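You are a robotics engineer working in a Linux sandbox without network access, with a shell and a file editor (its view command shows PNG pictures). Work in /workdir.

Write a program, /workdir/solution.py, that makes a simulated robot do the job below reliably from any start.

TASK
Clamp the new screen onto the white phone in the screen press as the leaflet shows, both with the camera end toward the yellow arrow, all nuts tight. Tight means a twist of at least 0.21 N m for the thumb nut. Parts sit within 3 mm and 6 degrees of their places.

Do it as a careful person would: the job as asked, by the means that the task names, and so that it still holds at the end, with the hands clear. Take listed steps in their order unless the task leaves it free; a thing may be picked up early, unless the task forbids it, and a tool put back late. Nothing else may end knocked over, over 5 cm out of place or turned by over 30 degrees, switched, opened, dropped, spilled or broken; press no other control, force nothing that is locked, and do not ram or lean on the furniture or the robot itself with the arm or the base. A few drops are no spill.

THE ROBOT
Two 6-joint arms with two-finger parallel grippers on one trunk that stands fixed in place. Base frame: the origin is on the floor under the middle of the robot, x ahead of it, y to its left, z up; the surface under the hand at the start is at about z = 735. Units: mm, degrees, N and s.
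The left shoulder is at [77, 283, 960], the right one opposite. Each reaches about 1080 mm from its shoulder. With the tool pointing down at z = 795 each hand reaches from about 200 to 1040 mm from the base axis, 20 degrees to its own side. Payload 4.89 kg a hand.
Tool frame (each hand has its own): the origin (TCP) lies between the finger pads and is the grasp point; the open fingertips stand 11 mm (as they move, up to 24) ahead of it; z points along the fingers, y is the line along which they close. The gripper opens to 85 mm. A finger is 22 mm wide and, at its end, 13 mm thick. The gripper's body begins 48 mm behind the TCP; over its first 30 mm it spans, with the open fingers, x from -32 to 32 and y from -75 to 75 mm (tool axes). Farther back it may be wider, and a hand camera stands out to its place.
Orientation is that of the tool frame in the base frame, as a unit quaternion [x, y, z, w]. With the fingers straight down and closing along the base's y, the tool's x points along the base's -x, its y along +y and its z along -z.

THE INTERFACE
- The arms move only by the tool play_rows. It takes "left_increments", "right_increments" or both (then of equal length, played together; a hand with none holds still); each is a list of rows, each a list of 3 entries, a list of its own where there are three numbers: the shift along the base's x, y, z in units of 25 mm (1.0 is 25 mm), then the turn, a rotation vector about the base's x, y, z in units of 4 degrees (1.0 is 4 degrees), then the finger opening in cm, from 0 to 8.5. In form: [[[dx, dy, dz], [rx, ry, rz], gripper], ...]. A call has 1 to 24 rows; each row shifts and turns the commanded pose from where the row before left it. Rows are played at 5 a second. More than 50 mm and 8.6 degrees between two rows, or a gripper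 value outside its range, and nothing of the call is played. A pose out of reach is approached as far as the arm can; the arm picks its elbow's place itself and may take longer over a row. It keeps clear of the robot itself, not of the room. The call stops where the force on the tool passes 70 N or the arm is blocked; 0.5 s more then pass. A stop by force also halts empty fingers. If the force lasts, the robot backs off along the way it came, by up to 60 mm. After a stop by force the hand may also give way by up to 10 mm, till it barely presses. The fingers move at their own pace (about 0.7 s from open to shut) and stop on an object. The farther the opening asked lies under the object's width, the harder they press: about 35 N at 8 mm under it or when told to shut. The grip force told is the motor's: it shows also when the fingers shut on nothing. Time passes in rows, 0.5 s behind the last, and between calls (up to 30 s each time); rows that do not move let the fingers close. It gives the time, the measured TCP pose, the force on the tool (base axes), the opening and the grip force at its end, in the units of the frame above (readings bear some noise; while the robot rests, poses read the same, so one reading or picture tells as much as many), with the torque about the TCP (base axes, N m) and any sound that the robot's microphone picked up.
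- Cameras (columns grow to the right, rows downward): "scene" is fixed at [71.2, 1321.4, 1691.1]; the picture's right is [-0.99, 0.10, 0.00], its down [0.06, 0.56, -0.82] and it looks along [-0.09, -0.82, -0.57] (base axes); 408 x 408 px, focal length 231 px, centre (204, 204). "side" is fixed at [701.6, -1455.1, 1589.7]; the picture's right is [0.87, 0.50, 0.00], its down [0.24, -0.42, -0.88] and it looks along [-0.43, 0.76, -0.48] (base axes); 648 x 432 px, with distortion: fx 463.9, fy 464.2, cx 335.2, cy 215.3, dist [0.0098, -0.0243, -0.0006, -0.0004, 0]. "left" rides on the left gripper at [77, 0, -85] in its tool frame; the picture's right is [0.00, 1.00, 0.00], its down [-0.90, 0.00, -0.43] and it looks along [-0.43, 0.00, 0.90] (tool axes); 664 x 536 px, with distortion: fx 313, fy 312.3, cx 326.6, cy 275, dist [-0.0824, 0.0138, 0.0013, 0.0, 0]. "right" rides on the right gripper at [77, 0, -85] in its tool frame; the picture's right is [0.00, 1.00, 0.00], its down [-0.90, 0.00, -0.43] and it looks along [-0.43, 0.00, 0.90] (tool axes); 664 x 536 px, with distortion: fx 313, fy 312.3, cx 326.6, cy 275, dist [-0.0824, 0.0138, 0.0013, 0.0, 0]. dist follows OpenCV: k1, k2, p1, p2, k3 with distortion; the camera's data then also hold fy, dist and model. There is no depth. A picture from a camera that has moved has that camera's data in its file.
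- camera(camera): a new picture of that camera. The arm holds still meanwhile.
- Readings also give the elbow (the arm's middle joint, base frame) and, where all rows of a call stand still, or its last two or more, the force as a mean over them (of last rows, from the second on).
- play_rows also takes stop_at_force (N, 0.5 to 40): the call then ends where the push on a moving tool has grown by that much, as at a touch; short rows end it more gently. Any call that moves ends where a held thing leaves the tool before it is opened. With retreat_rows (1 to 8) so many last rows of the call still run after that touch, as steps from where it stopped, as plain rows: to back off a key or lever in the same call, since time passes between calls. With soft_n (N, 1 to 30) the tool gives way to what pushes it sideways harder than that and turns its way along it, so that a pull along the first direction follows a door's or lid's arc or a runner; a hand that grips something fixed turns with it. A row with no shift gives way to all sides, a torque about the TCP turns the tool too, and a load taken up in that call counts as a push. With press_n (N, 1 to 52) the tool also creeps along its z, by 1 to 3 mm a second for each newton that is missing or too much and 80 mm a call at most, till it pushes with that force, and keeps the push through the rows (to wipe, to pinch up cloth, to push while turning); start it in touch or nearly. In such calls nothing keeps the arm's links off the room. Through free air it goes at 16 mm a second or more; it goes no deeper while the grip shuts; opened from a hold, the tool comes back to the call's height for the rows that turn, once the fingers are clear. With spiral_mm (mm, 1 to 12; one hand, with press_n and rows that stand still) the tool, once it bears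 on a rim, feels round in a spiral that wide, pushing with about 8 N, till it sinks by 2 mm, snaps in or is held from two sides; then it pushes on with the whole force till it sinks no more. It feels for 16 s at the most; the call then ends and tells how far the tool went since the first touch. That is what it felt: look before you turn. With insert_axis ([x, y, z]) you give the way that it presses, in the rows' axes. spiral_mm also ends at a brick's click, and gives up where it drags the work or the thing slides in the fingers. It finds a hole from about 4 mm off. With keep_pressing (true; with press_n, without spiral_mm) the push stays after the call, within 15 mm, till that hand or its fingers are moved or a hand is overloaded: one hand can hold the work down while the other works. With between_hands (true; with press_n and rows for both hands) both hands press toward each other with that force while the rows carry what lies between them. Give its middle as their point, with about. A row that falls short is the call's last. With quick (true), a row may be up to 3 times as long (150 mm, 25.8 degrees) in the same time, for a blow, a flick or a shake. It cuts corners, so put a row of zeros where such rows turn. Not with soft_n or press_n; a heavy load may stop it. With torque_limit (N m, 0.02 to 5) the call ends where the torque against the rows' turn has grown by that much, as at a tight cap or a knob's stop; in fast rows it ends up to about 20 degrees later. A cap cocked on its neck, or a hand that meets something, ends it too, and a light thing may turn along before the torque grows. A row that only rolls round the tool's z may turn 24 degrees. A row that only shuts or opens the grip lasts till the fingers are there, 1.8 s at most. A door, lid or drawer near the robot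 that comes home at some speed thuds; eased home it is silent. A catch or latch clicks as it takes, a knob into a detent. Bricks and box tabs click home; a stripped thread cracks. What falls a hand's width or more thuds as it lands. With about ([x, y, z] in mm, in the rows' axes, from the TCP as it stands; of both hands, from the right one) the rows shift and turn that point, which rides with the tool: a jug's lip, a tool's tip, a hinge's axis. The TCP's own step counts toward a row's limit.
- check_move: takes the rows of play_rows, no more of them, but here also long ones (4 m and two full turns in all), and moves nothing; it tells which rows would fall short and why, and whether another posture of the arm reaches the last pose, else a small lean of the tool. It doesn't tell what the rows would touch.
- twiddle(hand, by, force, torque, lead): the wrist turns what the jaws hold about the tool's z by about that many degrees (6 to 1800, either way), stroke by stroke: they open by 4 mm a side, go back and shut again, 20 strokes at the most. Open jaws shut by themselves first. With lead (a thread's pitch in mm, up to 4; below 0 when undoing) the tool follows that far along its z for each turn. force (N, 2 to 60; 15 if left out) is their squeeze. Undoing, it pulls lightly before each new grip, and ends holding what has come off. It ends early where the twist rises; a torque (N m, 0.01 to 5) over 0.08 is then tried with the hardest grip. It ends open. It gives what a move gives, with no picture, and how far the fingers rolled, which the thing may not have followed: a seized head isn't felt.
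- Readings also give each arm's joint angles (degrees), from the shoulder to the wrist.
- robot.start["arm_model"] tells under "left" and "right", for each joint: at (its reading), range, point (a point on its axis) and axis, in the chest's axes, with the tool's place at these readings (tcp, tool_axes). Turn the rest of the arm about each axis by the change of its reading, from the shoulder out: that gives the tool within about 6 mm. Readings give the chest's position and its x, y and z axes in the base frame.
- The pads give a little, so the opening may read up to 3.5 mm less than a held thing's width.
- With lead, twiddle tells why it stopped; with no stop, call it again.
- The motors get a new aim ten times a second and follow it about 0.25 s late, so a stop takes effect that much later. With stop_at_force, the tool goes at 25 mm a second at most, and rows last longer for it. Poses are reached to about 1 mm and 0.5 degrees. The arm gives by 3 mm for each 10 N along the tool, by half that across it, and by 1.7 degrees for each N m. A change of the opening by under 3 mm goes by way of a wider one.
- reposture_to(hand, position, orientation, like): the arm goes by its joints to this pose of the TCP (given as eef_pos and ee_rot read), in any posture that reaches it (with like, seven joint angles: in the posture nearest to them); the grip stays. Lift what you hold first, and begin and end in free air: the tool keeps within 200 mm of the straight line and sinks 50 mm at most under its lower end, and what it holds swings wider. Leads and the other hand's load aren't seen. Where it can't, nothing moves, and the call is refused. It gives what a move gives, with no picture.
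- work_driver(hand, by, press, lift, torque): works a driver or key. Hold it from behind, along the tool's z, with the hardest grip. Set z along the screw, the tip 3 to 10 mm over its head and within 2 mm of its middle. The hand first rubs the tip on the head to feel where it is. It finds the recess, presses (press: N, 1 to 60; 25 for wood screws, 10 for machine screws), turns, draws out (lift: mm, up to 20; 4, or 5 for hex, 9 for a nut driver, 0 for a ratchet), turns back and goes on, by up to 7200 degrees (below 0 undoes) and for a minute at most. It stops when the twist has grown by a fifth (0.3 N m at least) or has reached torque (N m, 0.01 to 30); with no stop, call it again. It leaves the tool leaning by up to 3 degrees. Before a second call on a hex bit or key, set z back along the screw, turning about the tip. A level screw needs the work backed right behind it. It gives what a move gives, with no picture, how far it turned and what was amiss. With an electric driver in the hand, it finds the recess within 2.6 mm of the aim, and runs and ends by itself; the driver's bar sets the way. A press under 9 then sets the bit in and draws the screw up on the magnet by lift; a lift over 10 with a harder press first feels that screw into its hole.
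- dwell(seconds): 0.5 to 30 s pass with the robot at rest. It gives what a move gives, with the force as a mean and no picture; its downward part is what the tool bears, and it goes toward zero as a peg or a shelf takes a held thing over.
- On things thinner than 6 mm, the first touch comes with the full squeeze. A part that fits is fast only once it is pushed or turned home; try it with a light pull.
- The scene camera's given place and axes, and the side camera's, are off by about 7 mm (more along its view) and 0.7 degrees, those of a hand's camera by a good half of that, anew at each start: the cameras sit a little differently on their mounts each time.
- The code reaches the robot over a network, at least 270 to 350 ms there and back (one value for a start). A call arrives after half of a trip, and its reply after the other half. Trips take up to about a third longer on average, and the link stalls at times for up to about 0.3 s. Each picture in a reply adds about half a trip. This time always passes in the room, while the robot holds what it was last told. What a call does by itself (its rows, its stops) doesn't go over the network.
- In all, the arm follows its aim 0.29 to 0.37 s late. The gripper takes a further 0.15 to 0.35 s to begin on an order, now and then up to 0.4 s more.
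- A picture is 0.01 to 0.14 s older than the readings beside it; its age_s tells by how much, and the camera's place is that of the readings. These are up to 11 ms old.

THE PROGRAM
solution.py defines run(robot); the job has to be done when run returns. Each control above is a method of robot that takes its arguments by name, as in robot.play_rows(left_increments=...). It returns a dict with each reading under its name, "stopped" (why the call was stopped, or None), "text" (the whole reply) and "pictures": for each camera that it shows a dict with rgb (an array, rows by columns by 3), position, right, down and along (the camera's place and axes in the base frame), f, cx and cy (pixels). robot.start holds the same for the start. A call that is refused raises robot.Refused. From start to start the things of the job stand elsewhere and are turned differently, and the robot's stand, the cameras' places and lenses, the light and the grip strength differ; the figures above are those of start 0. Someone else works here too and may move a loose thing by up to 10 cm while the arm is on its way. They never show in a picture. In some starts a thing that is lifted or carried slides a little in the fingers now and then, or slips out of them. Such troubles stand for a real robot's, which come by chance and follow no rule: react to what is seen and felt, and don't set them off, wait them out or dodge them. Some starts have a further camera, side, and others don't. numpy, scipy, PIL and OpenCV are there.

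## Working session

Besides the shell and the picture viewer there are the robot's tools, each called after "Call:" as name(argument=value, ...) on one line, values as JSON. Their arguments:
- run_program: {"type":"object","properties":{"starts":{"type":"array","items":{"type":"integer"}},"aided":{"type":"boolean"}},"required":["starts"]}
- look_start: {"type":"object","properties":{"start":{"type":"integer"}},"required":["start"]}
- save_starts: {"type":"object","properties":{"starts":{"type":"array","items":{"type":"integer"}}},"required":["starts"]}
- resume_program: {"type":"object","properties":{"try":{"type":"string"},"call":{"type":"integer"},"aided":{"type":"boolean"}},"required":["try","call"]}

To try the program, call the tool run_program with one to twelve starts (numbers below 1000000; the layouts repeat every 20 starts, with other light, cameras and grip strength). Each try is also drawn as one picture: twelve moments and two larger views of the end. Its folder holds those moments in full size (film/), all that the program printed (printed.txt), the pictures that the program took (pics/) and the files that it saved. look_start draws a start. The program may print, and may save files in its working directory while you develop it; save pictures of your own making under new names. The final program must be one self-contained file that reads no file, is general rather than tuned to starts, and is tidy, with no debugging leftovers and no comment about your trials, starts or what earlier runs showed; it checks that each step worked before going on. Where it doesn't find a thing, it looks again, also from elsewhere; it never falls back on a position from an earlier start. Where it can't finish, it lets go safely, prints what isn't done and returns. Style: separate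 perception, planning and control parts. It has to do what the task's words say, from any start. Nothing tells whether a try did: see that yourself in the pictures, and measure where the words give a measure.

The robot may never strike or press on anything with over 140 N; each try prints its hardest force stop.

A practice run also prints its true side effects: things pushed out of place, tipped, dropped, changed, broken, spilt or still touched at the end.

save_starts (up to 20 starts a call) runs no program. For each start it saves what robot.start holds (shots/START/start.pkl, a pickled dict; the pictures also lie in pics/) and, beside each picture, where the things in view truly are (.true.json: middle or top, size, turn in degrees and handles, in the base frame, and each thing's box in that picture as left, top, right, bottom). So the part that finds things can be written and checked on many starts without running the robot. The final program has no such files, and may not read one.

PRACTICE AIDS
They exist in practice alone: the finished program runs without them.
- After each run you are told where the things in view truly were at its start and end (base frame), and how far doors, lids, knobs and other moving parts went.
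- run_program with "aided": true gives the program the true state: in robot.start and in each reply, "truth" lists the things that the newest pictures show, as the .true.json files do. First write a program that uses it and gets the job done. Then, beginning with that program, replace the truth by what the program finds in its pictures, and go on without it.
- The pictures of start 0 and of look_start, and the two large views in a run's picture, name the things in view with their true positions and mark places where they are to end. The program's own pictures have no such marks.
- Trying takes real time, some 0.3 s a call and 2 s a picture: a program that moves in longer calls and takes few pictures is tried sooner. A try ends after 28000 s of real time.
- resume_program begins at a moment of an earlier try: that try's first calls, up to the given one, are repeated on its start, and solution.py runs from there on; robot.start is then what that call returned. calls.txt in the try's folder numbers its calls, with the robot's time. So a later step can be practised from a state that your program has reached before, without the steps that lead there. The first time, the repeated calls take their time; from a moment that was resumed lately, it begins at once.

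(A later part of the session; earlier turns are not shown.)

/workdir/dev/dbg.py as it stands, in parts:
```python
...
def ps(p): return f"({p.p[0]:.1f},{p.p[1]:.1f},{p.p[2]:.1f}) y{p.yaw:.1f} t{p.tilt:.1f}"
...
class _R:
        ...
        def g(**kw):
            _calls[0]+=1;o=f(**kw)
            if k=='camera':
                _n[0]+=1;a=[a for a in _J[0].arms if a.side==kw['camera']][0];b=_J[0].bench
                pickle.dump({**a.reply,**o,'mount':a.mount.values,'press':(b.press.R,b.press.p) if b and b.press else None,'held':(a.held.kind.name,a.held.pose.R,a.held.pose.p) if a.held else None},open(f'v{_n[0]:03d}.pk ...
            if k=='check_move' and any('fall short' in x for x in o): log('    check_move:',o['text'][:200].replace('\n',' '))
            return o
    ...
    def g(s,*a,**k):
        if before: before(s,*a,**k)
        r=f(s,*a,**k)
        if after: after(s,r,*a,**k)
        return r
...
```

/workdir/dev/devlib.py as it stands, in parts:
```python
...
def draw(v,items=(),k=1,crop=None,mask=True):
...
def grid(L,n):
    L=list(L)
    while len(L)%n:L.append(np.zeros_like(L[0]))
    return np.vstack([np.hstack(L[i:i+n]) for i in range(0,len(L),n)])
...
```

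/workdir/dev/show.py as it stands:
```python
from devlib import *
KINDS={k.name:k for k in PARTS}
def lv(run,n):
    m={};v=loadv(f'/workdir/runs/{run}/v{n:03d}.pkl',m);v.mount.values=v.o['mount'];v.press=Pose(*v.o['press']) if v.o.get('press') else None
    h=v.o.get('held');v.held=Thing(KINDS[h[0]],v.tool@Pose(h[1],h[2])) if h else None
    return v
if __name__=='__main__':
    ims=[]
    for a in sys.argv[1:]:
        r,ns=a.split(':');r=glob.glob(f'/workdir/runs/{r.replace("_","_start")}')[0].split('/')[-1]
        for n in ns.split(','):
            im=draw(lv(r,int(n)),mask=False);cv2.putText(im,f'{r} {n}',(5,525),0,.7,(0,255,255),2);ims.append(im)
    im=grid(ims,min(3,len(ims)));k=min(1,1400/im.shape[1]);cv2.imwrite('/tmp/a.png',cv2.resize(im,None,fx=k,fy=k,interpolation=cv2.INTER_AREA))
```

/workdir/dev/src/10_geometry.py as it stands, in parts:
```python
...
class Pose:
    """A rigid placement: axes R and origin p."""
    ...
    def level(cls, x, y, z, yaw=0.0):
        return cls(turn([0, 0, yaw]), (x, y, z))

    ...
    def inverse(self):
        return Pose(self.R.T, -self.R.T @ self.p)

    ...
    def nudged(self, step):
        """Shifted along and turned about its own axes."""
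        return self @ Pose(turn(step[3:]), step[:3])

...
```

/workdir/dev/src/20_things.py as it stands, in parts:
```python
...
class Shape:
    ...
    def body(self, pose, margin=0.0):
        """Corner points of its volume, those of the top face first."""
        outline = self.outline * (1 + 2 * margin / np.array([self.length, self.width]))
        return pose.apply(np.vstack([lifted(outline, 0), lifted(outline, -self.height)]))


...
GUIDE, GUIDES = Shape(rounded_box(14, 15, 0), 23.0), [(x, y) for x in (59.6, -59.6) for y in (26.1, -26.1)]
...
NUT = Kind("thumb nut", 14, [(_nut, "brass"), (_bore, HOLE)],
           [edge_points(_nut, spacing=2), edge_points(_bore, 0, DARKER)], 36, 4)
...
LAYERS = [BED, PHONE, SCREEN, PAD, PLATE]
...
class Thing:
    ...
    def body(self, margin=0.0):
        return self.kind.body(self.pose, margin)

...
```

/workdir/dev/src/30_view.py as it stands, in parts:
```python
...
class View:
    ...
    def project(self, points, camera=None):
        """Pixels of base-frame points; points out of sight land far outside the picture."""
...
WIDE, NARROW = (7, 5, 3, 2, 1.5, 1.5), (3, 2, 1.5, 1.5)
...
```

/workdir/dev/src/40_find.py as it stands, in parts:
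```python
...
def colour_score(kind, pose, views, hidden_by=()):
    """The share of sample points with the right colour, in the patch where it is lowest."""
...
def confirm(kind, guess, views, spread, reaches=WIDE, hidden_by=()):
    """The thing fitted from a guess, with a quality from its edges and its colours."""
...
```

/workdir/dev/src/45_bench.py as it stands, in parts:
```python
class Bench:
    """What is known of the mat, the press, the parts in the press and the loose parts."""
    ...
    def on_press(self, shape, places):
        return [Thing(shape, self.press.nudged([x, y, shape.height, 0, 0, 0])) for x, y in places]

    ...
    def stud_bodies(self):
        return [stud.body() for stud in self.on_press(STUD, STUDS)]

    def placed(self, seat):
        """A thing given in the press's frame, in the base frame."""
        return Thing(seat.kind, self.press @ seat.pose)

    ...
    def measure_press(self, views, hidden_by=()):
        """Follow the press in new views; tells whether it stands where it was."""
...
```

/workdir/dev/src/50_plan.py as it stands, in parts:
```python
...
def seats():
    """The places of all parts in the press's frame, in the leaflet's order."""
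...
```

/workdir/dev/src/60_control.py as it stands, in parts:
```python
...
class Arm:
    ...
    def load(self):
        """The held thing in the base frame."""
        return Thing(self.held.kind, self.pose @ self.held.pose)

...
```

Call:
run_program(starts=[60])

```text
start 60: the program crashed; ended at 16 s after 8 calls; force stops 0; side effects: none; picture: runs/011_start60/film.png
truly, at the start (base frame, mm): screen press base middle [433.0, 14.0, 774.0], turned -82.0 degrees; red rubber bed middle [598.0, 200.0, 746.0], turned 90.0 degrees; white phone body middle [599.0, 58.0, 748.0], turned 2.0 degrees; new screen middle [605.0, 0.0, 745.0], turned -90.0 degrees; yellow rubber pad middle [618.0, -63.0, 747.0], turned -104.0 degrees; pressure plate middle [623.0, -183.0, 749.0], turned 106.0 degrees; cross bar middle [435.0, 211.0, 741.0], turned -99.0 degrees; cross bar middle [443.0, 143.0, 741.0], turned -102.0 degrees; rubber buffer middle [310.0, -113.0, 743.0], turned 109.0 degrees; rubber buffer middle [657.0, 125.0, 743.0], turned -123.0 degrees; rubber buffer middle [522.0, -102.0, 743.0], turned -63.0 degrees; rubber buffer middle [448.0, -183.0, 743.0], turned -50.0 degrees; thumb nut middle [326.0, 138.0, 744.0], turned -88.0 degrees; thumb nut middle [371.0, -108.0, 744.0], turned -73.0 degrees; thumb nut middle [427.0, -128.0, 744.0], turned -59.0 degrees; thumb nut middle [352.0, -172.0, 744.0], turned -12.0 degrees
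truly, at the end (base frame, mm): screen press base middle [433.0, 14.0, 774.0], turned -82.0 degrees; red rubber bed middle [598.0, 200.0, 746.0], turned 90.0 degrees; white phone body middle [599.0, 58.0, 748.0], turned 2.0 degrees; new screen middle [605.0, 0.0, 745.0], turned -90.0 degrees; yellow rubber pad middle [618.0, -63.0, 747.0], turned -104.0 degrees; pressure plate middle [623.0, -183.0, 749.0], turned 106.0 degrees; cross bar middle [435.0, 211.0, 741.0], turned -99.0 degrees; cross bar middle [443.0, 143.0, 741.0], turned -102.0 degrees; rubber buffer middle [310.0, -113.0, 743.0], turned 109.0 degrees; rubber buffer middle [657.0, 125.0, 743.0], turned -123.0 degrees; rubber buffer middle [522.0, -102.0, 743.0], turned -63.0 degrees; rubber buffer middle [448.0, -183.0, 743.0], turned -50.0 degrees; thumb nut middle [326.0, 138.0, 744.0], turned -88.0 degrees; thumb nut middle [371.0, -108.0, 744.0], turned -73.0 degrees; thumb nut middle [427.0, -128.0, 744.0], turned -59.0 degrees; thumb nut middle [352.0, -172.0, 744.0], turned -12.0 degrees
Stopped: the right arm fell short of its goal ['red bed', 'phone', 'screen', 'yellow pad', 'pressure plate', 'cross bar', 'cross bar', 'buffer', 'buffer', 'buffer', 'buffer', 'thumb nut', 'thumb nut', 'thumb nut', 'thumb nut']
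Traceback (most recent call last):
  File "solution.py", line 1706, in run
    try:_run(_R(robot))
        ~~~~^^^^^^^^^^^
  File "solution.py", line 1652, in run
    job.finish()
    ~~~~~~~~~~^^
  File "solution.py", line 1643, in finish
    self.park(self.arm)
    ~~~~~~~~~^^^^^^^^^^
  File "solution.py", line 1545, in park
    arm.move(self.gateway().at_height(max(arm.aim.p[2], self.bench.level + HOVER_HEIGHT + 30)), self.gateway())
    ~~~~~~~~^^^^^^^^^^^^^^^^^^^^^^^^^^^^^^^^^^^^^^^^^^^^^^^^^^^^^^^^^^^^^^^^^^^^^^^^^^^^^^^^^^^^^^^^^^^^^^^^^^^
  File "solution.py", line 1259, in move
    raise Setback(f"the {self.side} arm fell short of its goal")
<run_path>.Setback: the right arm fell short of its goal
```

```bash
cd /workdir/runs/011_start60 && cat log.txt | head -12
```

```text
PLAY left 11 goal (450.0,560.0,1080.0) y180.0 t0.0 got (449.6,561.3,1078.7) y180.0 t0.1 clock: 3.1 | left_eef_pos: [449.6, 561.3, 1078.7] | left_ee_rot: [0.0, 1.0, -0.001, 0.0] | left_contact_force: [0.1, 0.2, 0.1] | left_torque: [-0.04, 0.01, -0.04] | left_grip_width: 85.2 | left_gripper_force: 0.0 | left_joint angles: [-38.9, -13.1, 0.0, 110.9, 97.8, 89.9, -38.9] | left_elbow: [-10.4, 354.7, 1374.4] | right_eef_pos: [541.5, -144.5, 1090.3] | right_ee_rot: [0.0, 1.0, 0.0, 0.0] | right_contact_force: [0.6, 0.2, 0.0] | right_torque: [-0.01, -0.01, -0.01] | right_grip_width: 85.3 | right_gripper_force: 0.1 | right_joint angles: [15.8, 6.7, 0.0, 90.6, 97.3, 90.0, 15.8] | right_elbow: [107.9, -399.2, 1381.4] | left joints allow a turn about the tool's z of: [130.0, -210.0] | chest position: [-0.1, 0.1, 960.1] | chest axes: [[1.0, 0.0001, 0.0], [-0.0001, 1.0, 0.0], [0.0, 0.0, 1.0]]
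PLAY right 10 goal (455.9,-125.0,948.9) y180.0 t10.0 got (451.6,-127.6,948.4) y179.9 t10.0 clock: 6.4 | left_eef_pos: [449.4, 561.3, 1078.8] | left_ee_rot: [0.0, 1.0, 0.0, 0.0] | left_contact_force: [-0.2, -0.5, -0.5] | left_torque: [0.01, 0.01, 0.01] | left_grip_width: 85.2 | left_gripper_force: 0.1 | left_joint angles: [-38.8, -13.1, 0.0, 110.9, 97.8, 90.0, -38.8] | left_elbow: [-10.4, 354.7, 1374.4] | right_eef_pos: [451.6, -127.6, 948.4] | right_ee_rot: [0.001, 0.996, -0.002, -0.087] | right_contact_force: [0.8, 0.8, 0.4] | right_torque: [-0.03, -0.01, -0.01] | right_grip_width: 85.3 | right_gripper_force: 0.0 | right_joint angles: [19.2, 7.9, 0.0, 109.1, 107.4, 86.9, 19.0] | right_elbow: [111.7, -393.7, 1379.7] | right joints allow a turn about the tool's z of: [150.0, -190.0] | chest position: [-0.1, 0.1, 960.1] | chest axes: [[1.0, 0.0, 0.0], [0.0, 1.0, 0.0], [0.0, 0.0, 1.0]]
PLAY right 4 goal (455.9,-125.0,948.9) y180.0 t10.0 got (451.7,-127.5,948.5) y179.9 t10.0 clock: 8.0 | left_eef_pos: [449.4, 561.3, 1078.8] | left_ee_rot: [0.0, 1.0, 0.0, 0.0] | left_contact_force: [-0.2, -0.1, 0.1] | left_mean force: [0.04, -0.07, -0.02] | left_torque: [-0.03, 0.03, 0.02] | left_grip_width: 85.2 | left_gripper_force: 0.0 | left_joint angles: [-38.8, -13.1, 0.0, 110.9, 97.8, 90.0, -38.8] | left_elbow: [-10.4, 354.7, 1374.4] | right_eef_pos: [451.7, -127.5, 948.5] | right_ee_rot: [0.001, 0.996, -0.002, -0.087] | right_contact_force: [-0.5, 0.8, -0.4] | right_mean force: [-0.22, -0.16, -0.2] | right_torque: [0.02, 0.0, -0.01] | right_grip_width: 85.3 | right_gripper_force: 0.0 | right_joint angles: [19.2, 7.8, 0.0, 109.1, 107.4, 86.9, 19.0] | right_elbow: [113.5, -395.6, 1381.6] | right joints allow a turn about the tool's z of: [150.0, -190.0] | chest position: [-0.1, 0.1, 960.1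] | chest axes: [[1.0, 0.0, 0.0], [0.0, 1.0, 0.0], [0.0, 0.0, 1.0]]
PLAY right 4 goal (455.9,-125.0,948.9) y180.0 t10.0 got (451.7,-127.5,948.5) y179.9 t10.0 clock: 9.7 | left_eef_pos: [449.4, 561.3, 1078.8] | left_ee_rot: [0.0, 1.0, 0.0, 0.0] | left_contact_force: [-0.6, 0.0, 0.0] | left_mean force: [0.13, -0.07, -0.23] | left_torque: [-0.02, -0.01, 0.0] | left_grip_width: 85.2 | left_gripper_force: 0.1 | left_joint angles: [-38.8, -13.1, 0.0, 110.9, 97.8, 90.0, -38.8] | left_elbow: [-10.4, 354.7, 1374.4] | right_eef_pos: [451.7, -127.5, 948.5] | right_ee_rot: [0.001, 0.996, -0.002, -0.087] | right_contact_force: [0.1, -0.7, 0.0] | right_mean force: [0.05, -0.11, 0.04] | right_torque: [0.03, -0.04, 0.0] | right_grip_width: 85.3 | right_gripper_force: 0.0 | right_joint angles: [19.2, 7.8, 0.0, 109.1, 107.4, 86.9, 19.0] | right_elbow: [113.5, -395.6, 1381.6] | right joints allow a turn about the tool's z of: [150.0, -190.0] | chest position: [-0.1, 0.1, 960.1] | chest axes: [[1.0, 0.0, 0.0], [0.0, 1.0, 0.0], [0.0, 0.0, 1.0]]
!! SETBACK #5 pic0 q[] the right arm fell short of its goal
PLAY right 9 goal (494.0,0.0,1060.0) y-180.0 t0.0 got (498.2,4.0,1058.2) y-180.0 t0.4 clock: 12.4 | left_eef_pos: [449.5, 561.2, 1078.7] | left_ee_rot: [0.0, 1.0, 0.0, 0.0] | left_contact_force: [-0.5, 0.4, 0.5] | left_torque: [0.0, 0.0, -0.03] | left_grip_width: 85.2 | left_gripper_force: 0.0 | left_joint angles: [-38.8, -13.1, 0.0, 110.9, 97.8, 90.0, -38.8] | left_elbow: [-10.4, 354.7, 1374.4] | right_eef_pos: [498.2, 4.0, 1058.2] | right_ee_rot: [0.0, 1.0, 0.003, -0.002] | right_contact_force: [0.1, -0.6, 0.3] | right_torque: [0.02, 0.01, -0.02] | right_grip_width: 85.3 | right_gripper_force: 0.1 | right_joint angles: [31.2, 14.8, 0.0, 85.5, 100.4, 89.7, 31.3] | right_elbow: [149.4, -355.9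, 1372.3] | right joints allow a turn about the tool's z of: [140.0, -200.0] | chest position: [-0.0, 0.1, 960.1] | chest axes: [[1.0, 0.0, -0.0001], [0.0, 1.0, 0.0], [0.0001, 0.0, 1.0]]
PLAY right 4 goal (494.0,0.0,1060.0) y-180.0 t0.0 got (498.1,4.0,1058.6) y-180.0 t0.4 clock: 14.0 | left_eef_pos: [449.4, 561.3, 1078.8] | left_ee_rot: [0.0, 1.0, 0.0, 0.0] | left_contact_force: [-0.4, 0.0, -0.3] | left_mean force: [-0.06, -0.02, 0.11] | left_torque: [0.02, 0.02, -0.02] | left_grip_width: 85.2 | left_gripper_force: 0.1 | left_joint angles: [-38.8, -13.1, 0.0, 110.9, 97.8, 90.0, -38.8] | left_elbow: [-10.4, 354.7, 1374.4] | right_eef_pos: [498.1, 4.0, 1058.6] | right_ee_rot: [0.0, 1.0, 0.003, -0.002] | right_contact_force: [0.9, 0.4, -0.2] | right_mean force: [0.03, -0.01, 0.01] | right_torque: [0.0, -0.02, 0.02] | right_grip_width: 85.3 | right_gripper_force: 0.0 | right_joint angles: [31.2, 14.8, 0.0, 85.5, 100.3, 89.7, 31.2] | right_elbow: [149.4, -355.9, 1372.3] | right joints allow a turn about the tool's z of: [140.0, -200.0] | chest position: [-0.1, 0.1, 960.1] | chest axes: [[1.0, 0.0, 0.0], [0.0, 1.0, 0.0], [0.0, 0.0, 1.0]]
PLAY right 4 goal (494.0,0.0,1060.0) y-180.0 t0.0 got (498.1,4.0,1058.6) y-180.0 t0.4 clock: 15.6 | left_eef_pos: [449.4, 561.3, 1078.8] | left_ee_rot: [0.0, 1.0, 0.0, 0.0] | left_contact_force: [0.9, -0.7, -0.8] | left_mean force: [-0.04, -0.12, -0.07] | left_torque: [0.0, 0.01, -0.03] | left_grip_width: 85.2 | left_gripper_force: 0.0 | left_joint angles: [-38.8, -13.1, 0.0, 110.9, 97.8, 90.0, -38.8] | left_elbow: [-10.4, 354.7, 1374.4] | right_eef_pos: [498.1, 4.0, 1058.6] | right_ee_rot: [0.0, 1.0, 0.003, -0.002] | right_contact_force: [-0.4, -0.7, 0.0] | right_mean force: [0.04, -0.04, -0.09] | right_torque: [-0.01, -0.01, -0.01] | right_grip_width: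 85.3 | right_gripper_force: 0.1 | right_joint angles: [31.2, 14.8, 0.0, 85.5, 100.3, 89.7, 31.2] | right_elbow: [149.4, -355.9, 1372.3] | right joints allow a turn about the tool's z of: [140.0, -200.0] | chest position: [-0.1, 0.1, 960.1] | chest axes: [[1.0, 0.0, 0.0], [0.0, 1.0, 0.0], [0.0, 0.0, 1.0]]
!! SETBACK #8 pic0 q[] the right arm fell short of its goal
Traceback (most recent call last):
  File "solution.py", line 1706, in run
    try:_run(_R(robot))
```

```bash
cd /workdir/runs/010_start62 && sed -n '150,400p' log.txt | grep -v '^      ' | cut -c1-250 | sed 's/stopped in row.*//' | head -110
```

```text
  grasp thumb nut (283.0,-149.4,751.0) y-8.6 t0.7 q1.00 h63 held[ 0.    0.   10.45] tilt0 open38 depth13.5 cost0.4
  [down dz=[ 0.46  0.26 -0.38]] #458 t=969.9 (282.6,-149.7,761.8) y-116.9 t0.1 F[-0.7  0.8 -0.4] w=39.0 g=0.1  
  [picked] #460 t=974.4 (282.7,-150.6,771.2) y-116.4 t0.1 F[-0.2  0.3 -0.1] w=26.1 g=43.9  
  aim pic92 held [-0.7  -0.01 10.66] d[0.07 0.19 0.17][ 0.01 -0.46 -1.86] q[0.88, 0.95] dpress [-0.19  0.07  0.  ]
  [  touch10 left 8.4] #467 t=984.8 (281.8,-70.6,829.6) y-103.6 t0.1 F[ 0.2  0.6 -0.8] w=26.1 g=43.9 
  [pushed [-0.39  0.22  5.87]] #467 t=984.8 (281.8,-70.6,829.6) y-103.6 t0.1 F[ 0.2  0.6 -0.8] w=26.1 g=43.9 
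  [twiddle 1080 {'lead': 1.25, 'torque': 0.08} T[0.04, 0.01, 0.02]] #468 t=1052.4 (282.0,-70.5,826.9) y76.6 t0.8 F[ 0.4 -0.4  0. ] w=38.8 g=0.0  ['fingers rolled: 1080.0', 'strokes: 7']
  [twiddle 1080 {'lead': 1.25, 'torque': 0.08} T[0.0, 0.01, -0.02]] #469 t=1119.5 (281.8,-70.3,823.6) y66.7 t0.7 F[-0.7  0.9  1.1] w=38.8 g=0.0  ['fingers rolled: 910.0', 'strokes: 6']
  [twiddle 1080 {'lead': 1.25, 'torque': 0.08} T[0.01, 0.0, 0.02]] #470 t=1160.3 (281.7,-70.3,822.7) y160.8 t0.7 F[ 0.6 -0.9  0. ] w=39.2 g=0.1 the twist at the wrist rose to the torque asked for ['fingers rolled: 324.0', 'strokes: 4']
  seat pic93 q1.00 (0.0,-0.1,-2.3) y-13.0 t0.1
== fit_part thumb nut #473 t=1163.3
  hover pic94 thumb nut (285.1,-204.1,751.0) y-11.7 t1.0 h60
  grasp thumb nut (285.1,-204.2,751.0) y-11.8 t1.0 q1.00 h60 held[ 0.    0.   10.45] tilt0 open38 depth13.5 cost0.4
  [down dz=[ 0.66 -0.15 -0.68]] #483 t=1180.4 (284.9,-204.8,762.1) y-119.6 t0.1 F[-0.2  0.1  0.1] w=39.2 g=0.0  
  [picked] #485 t=1185.0 (284.9,-204.9,772.2) y-119.6 t0.1 F[0.9 0.8 0.1] w=25.6 g=43.9  
  aim pic95 held [-0.79  0.14 11.37] d[-0.11  0.14 -0.14][-0.32  0.06 -1.94] q[1.0, 0.87] dpress [-0.51  0.05  0.  ]
  [  touch10 left 11.1] #492 t=1195.8 (353.8,-68.2,832.9) y-140.4 t0.1 F[0.  0.9 0.9] w=25.6 g=43.8 
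  [  touch10 left 9.5] #493 t=1197.7 (354.1,-67.9,831.3) y-140.4 t0.3 F[-0.7  0.5  4.4] w=25.6 g=44.0 
  [pushed [0.83 0.47 6.95]] #493 t=1197.7 (354.1,-67.9,831.3) y-140.4 t0.3 F[-0.7  0.5  4.4] w=25.6 g=44.0 
  [twiddle 1080 {'lead': 1.25, 'torque': 0.08} T[-0.02, 0.03, -0.02]] #494 t=1266.4 (353.8,-68.4,840.7) y60.3 t0.8 F[-0.6  0.9 -0.2] w=38.9 g=0.0  ['fingers rolled: 1060.0', 'strokes: 7']
  [twiddle 1080 {'lead': 1.25, 'torque': 0.08} T[0.04, -0.04, 0.02]] #495 t=1326.7 (354.6,-69.3,846.7) y-119.7 t0.9 F[0.  0.9 0.7] w=0.0 g=36.6 the grip shut on nothing ['fingers rolled: 540.0', 'strokes: 4']
!! SETBACK #498 pic96 q[0.31, 0.4, 0.53, 0.51] the thumb nut is not seen in its place
  [TAKE STOCK] #498 t=1329.8 (355.2,-67.5,887.7) y-119.7 t0.9 F[-0.8 -0.4  0.5] w=0.0 g=36.7  
  survey right pic103 press (316.4,-23.2,751.0) y1.7 t0.0 mount [ 0.22 -1.35 -2.81 -0.15  0.01  0.06] unexpl 0
== fit_part thumb nut #522 t=1367.1
  hover pic104 thumb nut (558.3,-72.1,751.0) y-5.0 t0.1 h31
  grasp thumb nut (558.2,-72.0,751.0) y-5.0 t0.1 q1.00 h31 held[ 0.    0.   10.45] tilt0 open38 depth13.5 cost0.4
  [down dz=[-0.25  0.58 -1.38]] #529 t=1388.6 (558.1,-71.4,762.8) y-149.3 t0.2 F[ 0.5 -0.4  0.4] w=38.8 g=0.1  
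  [picked] #531 t=1393.2 (558.4,-71.4,772.4) y-148.8 t0.3 F[ 0.   0.  -0.1] w=25.9 g=44.5  
  aim pic105 held [ 0.15 -0.02 11.9 ] d[-0.03 -0.05 -0.17][-0.13  0.27  2.31] q[1.0, 0.92] dpress [ 0.01  0.24 -0.  ]
  [  touch10 left 8.1] #538 t=1405.0 (279.0,22.1,830.5) y-108.6 t0.5 F[-0.2 -0.8  0.3] w=25.9 g=44.1 
  [pushed [-0.11  0.    5.62]] #538 t=1405.0 (279.0,22.1,830.5) y-108.6 t0.5 F[-0.2 -0.8  0.3] w=25.9 g=44.1 
  [twiddle 1080 {'lead': 1.25, 'torque': 0.08} T[-0.01, -0.01, 0.02]] #539 t=1466.2 (278.6,22.1,827.6) y81.8 t0.7 F[ 0.1 -0.2 -0.3] w=39.1 g=0.1  ['fingers rolled: 890.0', 'strokes: 6']
  seat pic106 q0.83 (-0.2,0.1,3.5) y13.0 t0.2
== tighten thumb nut #542 t=1469.2
  hover pic107 thumb nut (351.1,23.7,813.0) y1.9 t0.0 h74
!! SETBACK #546 pic107 q[1.0, 0.83, 1.0, 0.97] the thumb nut is not seen in its place
  [TAKE STOCK] #546 t=1477.4 (351.1,24.2,884.0) y-106.3 t0.1 F[ 0.2  0.1 -0.4] w=39.1 g=0.1  
  survey right pic114 press (316.3,-22.9,751.0) y1.9 t0.0 mount [ 0.22 -1.35 -2.81 -0.15  0.01  0.06] unexpl 0
  hover pic115 thumb nut (350.7,24.3,813.0) y1.9 t0.0 h74
!! SETBACK #572 pic115 q[1.0, 0.91, 1.0, 0.74] the thumb nut is not seen in its place
  [TAKE STOCK] #572 t=1518.0 (349.2,24.3,881.3) y-106.3 t0.2 F[-0.4  0.1  0.6] w=39.1 g=0.1  
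  survey right pic122 press (316.2,-22.9,751.0) y1.9 t0.0 mount [ 0.22 -1.35 -2.81 -0.15  0.01  0.06] unexpl 0
  hover pic123 thumb nut (350.6,24.3,813.0) y1.9 t0.0 h74
!! SETBACK #598 pic123 q[0.91, 0.74, 0.91, 0.94] the thumb nut is not seen in its place
  [TAKE STOCK] #598 t=1559.2 (349.2,22.8,883.0) y-105.8 t0.0 F[-1.  -0.6  0.3] w=39.1 g=0.0  
  survey right pic130 press (316.3,-22.8,751.0) y1.9 t0.0 mount [ 0.22 -1.35 -2.81 -0.15  0.01  0.06] unexpl 0
  hover pic131 thumb nut (350.7,24.4,813.0) y1.9 t0.0 h74
!! SETBACK #624 pic131 q[1.0, 0.89, 1.0, 0.71] the thumb nut is not seen in its place
  [TAKE STOCK] #624 t=1600.4 (349.4,24.9,882.3) y-106.1 t0.4 F[0.  0.1 0.1] w=39.1 g=0.1  
  survey right pic138 press (316.2,-23.0,751.0) y1.9 t0.0 mount [ 0.22 -1.35 -2.81 -0.15  0.01  0.06] unexpl 0
  hover pic139 thumb nut (350.6,24.2,813.0) y1.9 t0.0 h74
!! SETBACK #650 pic139 q[0.91, 0.8, 0.88, 0.94] the thumb nut is not seen in its place
  [TAKE STOCK] #650 t=1640.7 (351.1,23.3,882.8) y-106.1 t0.3 F[-1.1 -0.6 -0.2] w=39.1 g=0.1  
  survey right pic146 press (316.3,-22.7,751.0) y1.9 t0.0 mount [ 0.22 -1.35 -2.81 -0.15  0.01  0.06] unexpl 0
  hover pic147 thumb nut (350.7,24.4,813.0) y1.9 t0.0 h74
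!! SETBACK #676 pic147 q[0.89, 0.94, 0.89, 0.89] the thumb nut is not seen in its place
  [TAKE STOCK] #676 t=1681.1 (350.7,24.8,882.3) y-106.0 t0.1 F[ 0.4  0.6 -0.9] w=39.1 g=0.2  
  survey right pic154 press (316.2,-22.9,751.0) y1.9 t0.0 mount [ 0.22 -1.35 -2.81 -0.15  0.01  0.06] unexpl 0
  hover pic155 thumb nut (350.6,24.3,813.0) y1.9 t0.0 h74
!! SETBACK #702 pic155 q[1.0, 0.86, 1.0, 0.83] the thumb nut is not seen in its place
!! SETBACK #702 pic155 q[1.0, 0.86, 1.0, 0.83] the thumb nut failed 7 times
END 704 155 1731.1
```

```bash
cd /workdir/runs/ && grep -n -B4 -A12 'SETBACK' 010_start64/log.txt | grep -v '^[0-9]*.      ' | cut -c1-230 | sed 's/stopped in row.*//' | sed -n '1,400p' | tail -60
```

```text
170-  [  touch10 left 12.2] #538 t=933.7 (353.6,-79.7,822.7) y-127.7 t0.2 F[ 0.1 -0.2  1.5] w=18.6 g=23.2 
--
176-  aim pic114 held [-0.66  0.07 14.43] d[ 0.05  0.02 -0.04][-0.   -0.21  0.  ] q[0.95, 0.88] dpress [-0.07 -0.24 -0.  ]
177-  [  touch10 left 11.8] #554 t=960.4 (354.2,-78.9,822.7) y-127.7 t0.1 F[ 0.6 -0.9  2.9] w=18.6 g=23.7 
178-  [  touch10 left 11.6] #555 t=962.0 (354.3,-78.9,822.5) y-127.7 t0.1 F[0.  0.2 3.3] w=18.6 g=23.4 
179-  [pushed [1.22 0.75 9.14]] #555 t=962.0 (354.3,-78.9,822.5) y-127.7 t0.1 F[0.  0.2 3.3] w=18.6 g=23.4 
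180:!! SETBACK #556 pic114 q[0.95, 0.91, 0.95, 0.88] the buffer does not go into its place
181-  [TAKE STOCK] #556 t=963.9 (353.9,-78.6,841.8) y-127.2 t0.0 F[0.6 0.9 0.4] w=18.6 g=23.5  
182-  survey right pic121 press (395.0,-38.1,750.9) y-7.5 t0.0 mount [-0.72 -0.89  7.99  0.05  0.4  -0.4 ] unexpl 0
184-  [  touch4 left 1.6] #582 t=1010.4 (496.8,-108.5,762.0) y-149.9 t0.8 F[-0.4 -0.3  0.1] w=18.6 g=23.1 
185-  set aside (497.2,-108.2,747.6) y0.1 t0.4
186-  hover pic123 buffer (496.8,-108.7,748.9) y0.1 t0.4 h15
187-  grasp buffer (496.2,-108.8,748.9) y0.1 t0.4 q0.96 h15 held[ 0.    0.   12.84] tilt0 open31 depth11.5 cost0.4
188-  [down dz=[0.08 0.34 0.5 ]] #594 t=1029.4 (496.0,-108.5,761.2) y-165.1 t0.1 F[ 0.1  0.1 -0.4] w=31.0 g=0.0  
189-  [picked] #596 t=1032.9 (496.9,-108.6,771.3) y-165.1 t0.1 F[-0.1  1.   0.2] w=18.8 g=22.6  
190-  aim pic124 held [-0.9   0.26 13.  ] d[ 0.75  0.47 -0.46][-0.18  0.22  0.  ] q[1.0, 0.91] dpress [-0.06  0.05 -0.  ]
191-  [  touch10 left 12.1] #603 t=1044.4 (353.8,-79.2,821.5) y-127.5 t0.2 F[ 0.3 -0.1  2.6] w=18.8 g=22.6 
192-  [  touch10 left 12.0] #604 t=1046.2 (353.7,-79.2,821.4) y-127.5 t0.4 F[ 0.4 -0.2  2.7] w=18.8 g=23.0 
--
198-  aim pic126 held [-1.37  0.1  13.25] d[ 0.02  0.02 -0.05][-0.06  0.07  0.  ] q[1.0, 0.93] dpress [-0.38 -0.33 -0.  ]
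199-  [  touch10 left 11.9] #621 t=1073.9 (352.6,-79.7,821.6) y-127.5 t0.3 F[0.1 0.5 1.8] w=18.8 g=22.7 
200-  [  touch10 left 11.5] #622 t=1075.6 (352.8,-79.7,821.2) y-127.4 t0.1 F[ 0.6 -1.6  2.8] w=18.8 g=22.3 
201-  [pushed [0.22 0.62 9.04]] #622 t=1075.6 (352.8,-79.7,821.2) y-127.4 t0.1 F[ 0.6 -1.6  2.8] w=18.8 g=22.3 
202:!! SETBACK #623 pic126 q[1.0, 0.95, 1.0, 0.93] the buffer does not go into its place
203-  [TAKE STOCK] #623 t=1077.6 (352.2,-80.8,841.1) y-127.4 t0.3 F[ 0.2 -0.2  0. ] w=18.1 g=22.2  
204-  survey right pic133 press (394.9,-38.0,750.9) y-7.6 t0.0 mount [-0.72 -0.89  7.99  0.05  0.4  -0.4 ] unexpl 0
206-  [  touch4 left 2.2] #649 t=1124.1 (496.5,-107.2,761.4) y-150.1 t0.3 F[-0.3  0.3 -0.5] w=18.1 g=22.2 
207-  set aside (497.7,-106.4,748.2) y14.9 t0.4
208-  hover pic135 buffer (497.1,-106.6,748.9) y14.9 t0.4 h15
209-  grasp buffer (496.7,-106.5,748.9) y14.9 t0.4 q0.96 h15 held[ 0.    0.   12.84] tilt0 open31 depth11.5 cost0.4
210-  [down dz=[-0.83 -0.6   0.3 ]] #662 t=1144.8 (497.7,-106.9,761.4) y-165.1 t0.3 F[-0.3 -0.5  0.7] w=31.1 g=0.0  
211-  [picked] #664 t=1148.3 (498.8,-107.2,771.4) y-164.9 t0.4 F[ 0.5  0.  -0.6] w=18.7 g=24.7  
212-  aim pic136 held [ 0.29  0.04 13.25] d[ 0.45  0.04 -0.6 ][-0.07 -0.06  0.  ] q[0.95, 0.9] dpress [ 0.02 -0.3  -0.  ]
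213-  [  touch10 left 12.3] #670 t=1158.4 (353.2,-78.9,821.9) y-127.5 t0.3 F[ 0.8 -0.5  2.4] w=18.7 g=25.0 
214-  [  touch10 left 12.3] #671 t=1160.1 (353.3,-78.8,821.9) y-127.5 t0.3 F[-1.  -0.6  2. ] w=18.7 g=24.6 
--
220-  aim pic138 held [-0.32  0.08 13.99] d[ 0.26  0.02 -0.33][ 0.03 -0.2   0.  ] q[0.97, 0.92] dpress [0.23 0.37 0.  ]
221-  [  touch10 left 11.4] #684 t=1182.4 (353.2,-79.2,821.8) y-127.5 t0.2 F[0.2 1.4 1.8] w=18.7 g=23.8 
222-  [  touch10 left 11.2] #685 t=1184.2 (353.3,-79.2,821.6) y-127.5 t0.2 F[ 0.4 -0.9  1.7] w=18.7 g=24.3 
223-  [pushed [-0.07 -0.11  8.73]] #685 t=1184.2 (353.3,-79.2,821.6) y-127.5 t0.2 F[ 0.4 -0.9  1.7] w=18.7 g=24.3 
224:!! SETBACK #686 pic138 q[0.97, 0.92, 0.97, 0.92] the buffer does not go into its place
225-  [TAKE STOCK] #686 t=1186.1 (353.5,-79.1,841.7) y-127.5 t0.2 F[-0.1  0.1  0.1] w=18.7 g=24.2  
226-  survey right pic145 press (395.0,-38.1,750.9) y-7.6 t0.0 mount [-0.72 -0.89  7.99  0.05  0.4  -0.4 ] unexpl 0
228-  [  touch4 left 1.8] #712 t=1231.6 (495.8,-107.7,761.7) y-149.9 t0.4 F[-0.5 -1.1 -0.2] w=18.7 g=24.9 
229-  set aside (496.0,-107.6,747.7) y30.1 t0.4
230-  hover pic147 buffer (495.3,-107.6,748.9) y30.1 t0.4 h15
231-  grasp buffer (495.0,-108.1,748.9) y30.1 t0.4 q0.96 h15 held[ 0.    0.   12.84] tilt0 open31 depth11.5 cost0.4
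232-  [down dz=[-0.6  -0.73  0.4 ]] #723 t=1249.3 (495.8,-108.6,761.3) y-165.1 t0.1 F[ 0.1 -0.4  0.1] w=30.8 g=0.1  
233-  [picked] #725 t=1252.7 (496.9,-108.7,770.9) y-165.1 t0.1 F[ 0.1 -0.2 -0.7] w=18.3 g=24.1  
234-  aim pic148 held [-0.17  0.08 13.08] d[ 0.79 -0.13 -0.54][ 0.07  0.31 -0.  ] q[1.0, 0.91] dpress [-0.01 -0.21 -0.  ]
235-  [  touch10 left 12.3] #731 t=1262.9 (354.0,-79.3,821.7) y-127.4 t0.2 F[ 0.2 -0.2  2.9] w=18.3 g=23.2 
236-  [  touch10 left 11.8] #732 t=1264.7 (354.0,-79.2,821.2) y-127.4 t0.2 F[0.  0.9 2.7] w=18.3 g=23.6 
--
242-  aim pic150 held [-0.25  0.01 13.32] d[ 0.02 -0.03 -0.07][-0.03 -0.61 -0.  ] q[0.94, 0.88] dpress [-0.09  0.26 -0.  ]
243-  [  touch10 left 11.8] #746 t=1288.8 (352.8,-78.8,821.5) y-127.5 t0.1 F[-0.4 -0.3  2.1] w=18.3 g=23.6 
244-  [  touch10 left 11.5] #747 t=1290.5 (353.0,-78.8,821.2) y-127.5 t0.1 F[ 0.6 -1.   2.8] w=18.3 g=23.5 
245-  [pushed [-0.37  0.33  8.98]] #747 t=1290.5 (353.0,-78.8,821.2) y-127.5 t0.1 F[ 0.6 -1.   2.8] w=18.3 g=23.5 
246:!! SETBACK #748 pic150 q[0.97, 0.88, 0.94, 0.88] the buffer does not go into its place
247:!! SETBACK #748 pic150 q[0.97, 0.88, 0.94, 0.88] the buffer failed 7 times
248-END 750 150 1299.7
```

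```bash
cd /workdir/dev && cat > t20.py <<'E'
from show import *
S=seats()
cases=[('010_start62',11,0),('010_start64',79,None),('010_start62',83,11),('010_start62',107,11),('010_start78',49,11),('010_start62',96,13)]
ims=[]
for run,n,i in cases:
    v=lv(run,n);b=Bench(Pose.level(400,0,737));b.press=v.press
    if i is None:
        i=min(range(7,11),key=lambda k:np.linalg.norm(b.placed(S[k]).pose.p[:2]-v.tool.p[:2]))
    b.mounted=S[:i];seat=S[i]
    ok=b.measure_press([v],[b.placed(seat).body(.5)])
    kind,place=seat.kind,b.placed(seat).pose
    hid=b.stud_bodies()+[g.body() for g in b.on_press(GUIDE,GUIDES) if kind in LAYERS]
    spread=(0.3,0.3,5,1,1,20) if kind.is_round else (3,3,4,3,3,3)
    gs=[place.nudged([0,0,z,0,0,y]) for z in (0,6) for y in (0,18)] if kind is NUT else [place]
    R=[confirm(kind,g,[v],spread,WIDE[1:],hid) for g in gs];r=max(R,key=lambda t:t.quality)
    print(run,n,kind.name,'press ok',ok,[round(x.quality,2) for x in R],ps(place.inverse()@r.pose),'colour',colour_score(kind,r.pose,[v],hid))
    c=v.project(place.p);w=110 if kind in LAYERS else 55;k=440/(2*w)
    x0,y0=int(np.clip(c[0]-w,0,664-2*w)),int(np.clip(c[1]-w,0,536-2*w))
    ims.append(cv2.resize(draw(v,[(kind,r.pose)],k,(x0,y0,x0+2*w,y0+2*w)),(440,440)))
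cv2.imwrite('/tmp/a.png',grid(ims,3))
E
python t20.py
```

```text
010_start62 11 red bed press ok True [np.float64(0.94)] (0.2,0.3,-0.2) yaw 0.2 tilt 3.5 colour 1.0
010_start64 79 buffer press ok True [np.float64(0.7)] (-0.2,0.2,0.1) yaw 0.0 tilt 0.1 colour 0.9170370370370371
010_start62 83 thumb nut press ok True [np.float64(1.0), np.float64(1.0), np.float64(0.39), np.float64(0.63)] (0.1,0.0,-3.2) yaw 0.1 tilt 0.2 colour 1.0
010_start62 107 thumb nut press ok True [np.float64(1.0), np.float64(0.81), np.float64(1.0), np.float64(1.0)] (0.3,-0.0,-2.8) yaw 1.0 tilt 0.2 colour 1.0
010_start78 49 thumb nut press ok True [np.float64(1.0), np.float64(1.0), np.float64(1.0), np.float64(1.0)] (-0.0,0.1,-2.8) yaw 6.1 tilt 0.1 colour 1.0
010_start62 96 thumb nut press ok True [np.float64(0.34), np.float64(0.25), np.float64(0.51), np.float64(0.49)] (-0.1,0.1,10.5) yaw 11.0 tilt 0.1 colour 0.9795918367346939
```

View /tmp/a.png

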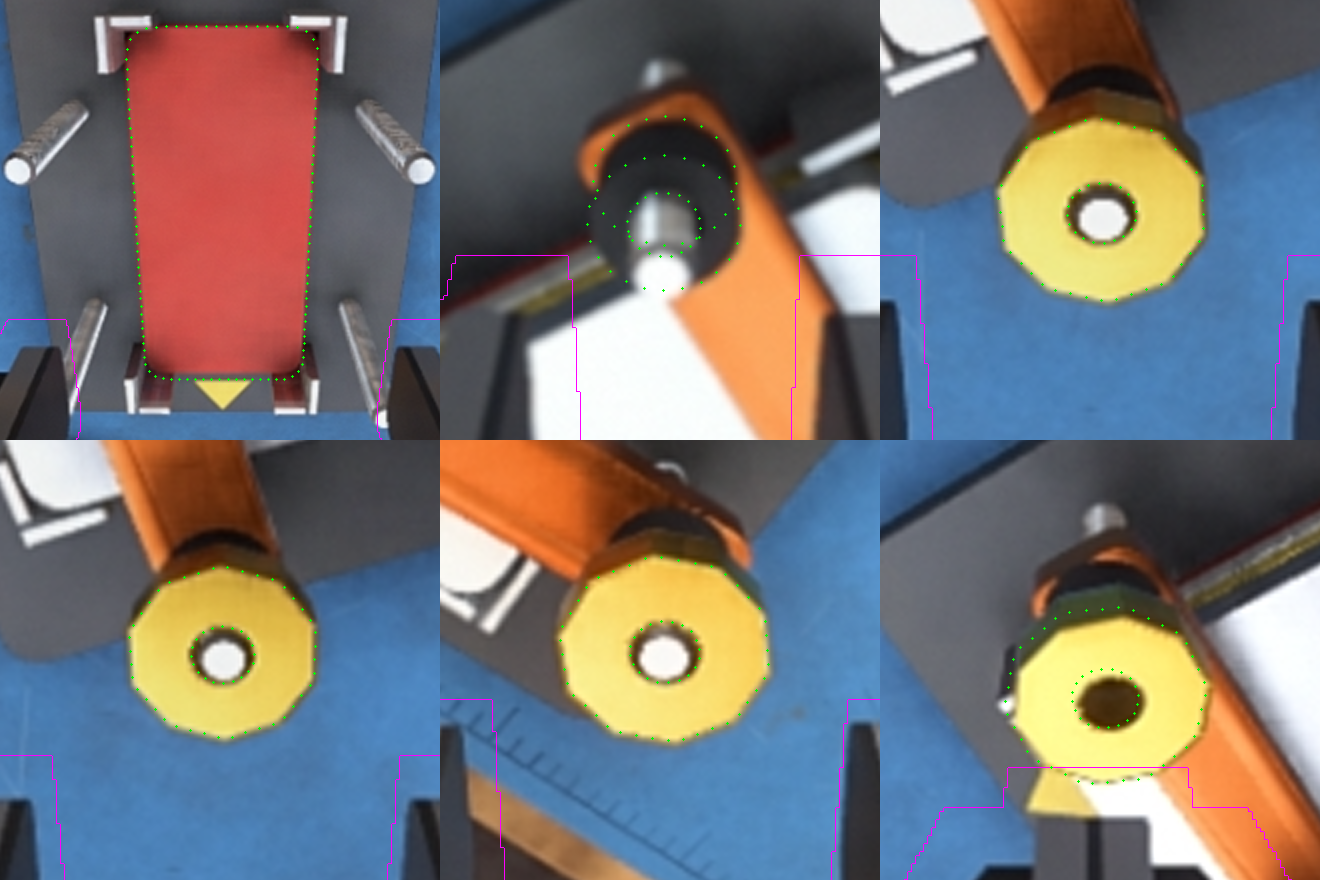

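```bash
cd /workdir/dev && cat t17.py; python - <<'E'
import json,glob
import numpy as np
for n in (2,4,0):
    seen={}
    for f in glob.glob(f'/workdir/shots/{n}/pics/*.true.json'):
        for t in json.load(open(f))['things']:
            seen[(t['name'],tuple(t.get('centre') or t.get('top')))]=t
    for k,t in seen.items():
        if not any(s in t['name'] for s in ('nut','buffer','cross','rubber','screen','phone')): print(n,{a:b for a,b in t.items() if a not in('box',)})
E
```

```text
from devlib import *
class FakeRobot:
    def __init__(s,n): s.start=pickle.load(open(f'/workdir/shots/{n%20}/start.pkl','rb'))
    def check_move(s,**k): return {}
for d in RUNS[int(sys.argv[1]):int(sys.argv[2])]:
    V,T,press=loadrun(d,cal=False)
    b=Bench(find_mat(V[:4],737));b.find_press(V[:4]);b.calibrate(V[0].mount,V[:7]);b.measure_mat(V[:7]);b.update(V[:7])
    r=FakeRobot(int(d[-2:]));arms=[Arm(r,'right'),Arm(r,'left')]
    if b.mat.p[1]>0:arms.reverse()
    for a in arms:a.aim=a.aim.at_height(860)
    out=[];t0=time.time()
    for seat in seats():
        moved=[]
        for _ in range(5):
            a,g,is_part=next_pick(b.placed(seat),arms,b,moved)
            if g is None: out.append(f'NO {seat.kind.name}'*bool(b.of_kind(seat.kind)));break
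            b.loose.remove(g.thing)
            if a is not arms[0]:arms.reverse();out.append('SWITCH')
            if g.cost>5 or not is_part:out.append(f'{g.thing.kind.name[:6]}{"" if is_part else "*"}(h{g.pose.heading:.0f} o{g.held().pose.p[0]:.0f} r{g.held().pose.tilt:.0f} g{(g.opening-g.thing.kind.width)/2:.0f} d{g.depth:.1f} c{g.cost:.0f})')
            if is_part:
                goal=tool_poses_for(g.held(),b.placed(seat))[0]
                if goal.tilt>1.5:out.append(f'TILT {goal.tilt}')
                if not hand_clears(goal,seat.kind,b):out.append(f'UNCLEAR {seat.kind.name} {g.held().pose.p[0]:.0f}')
                break
            sp=free_spots(g.thing.kind,g.thing.pose,b)[0];b.loose.append(Thing(g.thing.kind,sp));moved.append(g.thing.kind)
            if not b.of_kind(seat.kind):break
        b.mounted.append(seat)
    print(d[-2:],arms[0].side,f'{time.time()-t0:.0f}s',*out)
2 {'name': 'pressure plate', 'centre': [466.0, -205.0, 748.0], 'size': [58.0, 124.0, 10.0], 'yaw': -88.0, 'tilt': 12, 'foot_top_z': [737.0, 758.0]}
4 {'name': 'pressure plate', 'centre': [399.0, -259.0, 742.0], 'size': [58.0, 124.0, 10.0], 'yaw': 99.0, 'tilt': 0, 'foot_top_z': [737.0, 747.0]}
4 {'name': 'black tray', 'centre': [585.0, 346.0, 746.0], 'size': [215.0, 176.0, 22.0], 'yaw': -90.0, 'tilt': 0, 'foot_top_z': [735.0, 757.0]}
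4 {'name': 'address label', 'centre': [423.0, -385.0, 810.0], 'size': [62.0, 80.0, 0.0], 'yaw': -90.0, 'tilt': 0, 'foot_top_z': [810.0, 811.0]}
4 {'name': 'label feeder', 'centre': [466.0, -385.0, 772.0], 'size': [120.0, 118.0, 75.0], 'yaw': -90.0, 'tilt': 0, 'foot_top_z': [735.0, 810.0]}
0 {'name': 'pressure plate', 'centre': [623.0, -183.0, 749.0], 'size': [58.0, 124.0, 10.0], 'yaw': 106.0, 'tilt': 0, 'foot_top_z': [744.0, 754.0]}
```

```bash
cd /workdir/dev && python - <<'E'
import json,glob
import numpy as np
for n in range(20):
    seen={}
    for f in glob.glob(f'/workdir/shots/{n}/pics/*.true.json'):
        for t in json.load(open(f))['things']:
            seen[(t['name'],tuple(t.get('centre') or t.get('top')))]=t
    s=[]
    for k,t in seen.items():
        if not any(s in t['name'] for s in ('nut','buffer','cross','rubber','new screen','phone','leaflet','address')): s.append(f"{t['name'][:12]}({t['centre'][0]:.0f},{t['centre'][1]:.0f}) y{t['yaw']:.0f} top{t['foot_top_z'][1]:.0f}")
    print(n,'; '.join(s))
E
cd ../runs; grep -n 'plate' -A3 010_start64/log.txt | cut -c1-200 | grep -v '^[0-9]*.      ' | head -40
```

```text
0 screen press(433,14) y-82 top812; pressure pla(623,-183) y106 top754
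1 screen press(420,-110) y-90 top812; pressure pla(581,-255) y-90 top759
2 screen press(316,-23) y-88 top812; pressure pla(466,-205) y-88 top758
3 screen press(382,18) y-93 top812; pressure pla(617,-241) y4 top755
4 screen press(395,-38) y-97 top812; pressure pla(399,-259) y99 top747; black tray(585,346) y-90 top757; label feeder(466,-385) y-90 top810
5 screen press(377,-50) y-90 top812; pressure pla(638,-252) y-164 top747; label feeder(466,-385) y-90 top810
6 screen press(369,-75) y-87 top812; pressure pla(555,-267) y-10 top757; label feeder(416,-435) y-90 top810
7 screen press(377,0) y-90 top812; pressure pla(530,-170) y-82 top754
8 screen press(322,-13) y94 top812; pressure pla(524,-200) y-128 top761
9 screen press(377,50) y-90 top812; pressure pla(534,-120) y-90 top754
10 screen press(412,-8) y-89 top812; pressure pla(662,-244) y27 top755; black tray(635,396) y-90 top757
11 screen press(339,34) y-77 top812; pressure pla(499,-161) y108 top761; black tray(535,396) y-90 top757; pump hood(552,580) y-90 top763
12 screen press(427,0) y-90 top812; pressure pla(515,-175) y-83 top755
13 screen press(390,-41) y-91 top812; pressure pla(572,-243) y63 top754
14 screen press(332,-9) y-87 top812; pressure pla(570,-250) y5 top755
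15 screen press(327,0) y-90 top812; pressure pla(524,-163) y-81 top754
16 screen press(370,-36) y-85 top812; pressure pla(570,-249) y-71 top761
17 screen press(321,3) y-87 top812; pressure pla(498,-190) y-82 top754
18 screen press(325,58) y92 top812; pressure pla(354,-105) y-105 top747
19 screen press(627,0) y-90 top812; pressure pla(798,-177) y-90 top754
47:== fit_part pressure plate #141 t=257.0
48:  hover pic32 pressure plate (399.3,-258.5,746.9) y9.2 t0.9 h9
49:  grasp pressure plate (399.7,-258.7,746.9) y9.4 t0.8 q1.00 h9 held[16.    0.    9.96] tilt0 open70 depth9.5 cost2.2
50-  [  touch4 left 16.5] #151 t=271.5 (415.2,-253.0,773.3) y-170.4 t0.9 F[0.6 4.4 1.8] w=70.0 g=0.0 stopped in row 3 (right hand): the force on the tool changed 
51:!! SETBACK #151 pic32 q[0.07, 0.08, 0.08, 0.1] the fingers did not get down beside the pressure plate
52-  [TAKE STOCK] #151 t=271.5 (415.2,-253.0,773.3) y-170.4 t0.9 F[0.6 4.4 1.8] w=70.0 g=0.0 stopped in row 3 (right hand): the force on the tool changed 
53-  survey right pic39 press (394.9,-38.1,750.9) y-7.6 t0.0 mount [-0.72 -0.89  7.99  0.05  0.4  -0.4 ] unexpl 0
55:  hover pic40 pressure plate (399.2,-258.7,746.9) y9.2 t0.8 h9
56:  grasp pressure plate (399.7,-258.8,746.9) y9.3 t0.8 q1.00 h9 held[0.   0.   9.96] tilt0 open70 depth9.5 cost0.6
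57-!! SETBACK #182 pic40 q[1.0, 0.92, 0.85, 0.85] the right arm fell short of its goal
58-  [TAKE STOCK] #182 t=323.6 (399.3,-257.8,775.8) y-170.8 t2.1 F[-2.8  8.8 13.6] w=73.2 g=4.4  
59-!! SETBACK #185 pic40 q[1.0, 0.92, 0.85, 0.85] the right arm fell short of its goal
--
63:  hover pic48 pressure plate (399.5,-258.6,746.9) y9.2 t0.8 h9
64:  grasp pressure plate (399.8,-258.9,746.9) y9.3 t0.8 q1.00 h9 held[8.   0.   9.96] tilt0 open70 depth9.5 cost1.3
65-!! SETBACK #215 pic48 q[1.0, 0.94, 0.96, 0.92] the right arm fell short of its goal
66-  [TAKE STOCK] #215 t=378.4 (409.4,-257.4,781.0) y-170.8 t1.2 F[-1.8  5.3  9.8] w=71.7 g=2.1  
67-  survey right pic55 press (394.8,-38.0,750.9) y-7.6 t0.0 mount [-0.72 -0.89  7.99  0.05  0.4  -0.4 ] unexpl 0
--
69:  hover pic56 pressure plate (399.3,-258.6,746.9) y9.2 t0.8 h9
70:  grasp pressure plate (399.4,-258.8,746.9) y9.4 t0.8 q1.00 h9 held[16.    0.    9.96] tilt0 open70 depth9.5 cost6.2
71-!! SETBACK #246 pic56 q[0.96, 0.95, 1.0, 0.93] the right arm fell short of its goal
72-  [TAKE STOCK] #246 t=428.8 (416.2,-254.6,776.5) y-170.7 t2.2 F[-2.5  8.8 13.9] w=73.2 g=3.7  
73-!! SETBACK #249 pic56 q[0.96, 0.95, 1.0, 0.93] the right arm fell short of its goal
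--
77:  hover pic64 pressure plate (399.4,-258.6,746.9) y9.2 t0.8 h9
78:  grasp pressure plate (399.5,-258.9,746.9) y9.3 t0.8 q1.00 h9 held[-8.    0.    9.96] tilt0 open66 depth9.5 cost2.8
79-  [down dz=[-0.48  0.45 -1.08]] #279 t=484.5 (392.0,-259.7,757.9) y-171.1 t0.4 F[ 0.3 -0.5  0.8] w=66.6 g=0.0  
80-  [picked] #281 t=488.2 (391.4,-259.6,768.5) y-171.1 t0.4 F[ 0.  -0.2 -2.3] w=58.0 g=26.7  
81-  aim pic65 held [-8.19  0.   11.96] d[ 0.64  0.   -0.78][0.37 0.07 0.07] q[0.92, 0.9] dpress [ 0.21  0.02 -0.  ]
```

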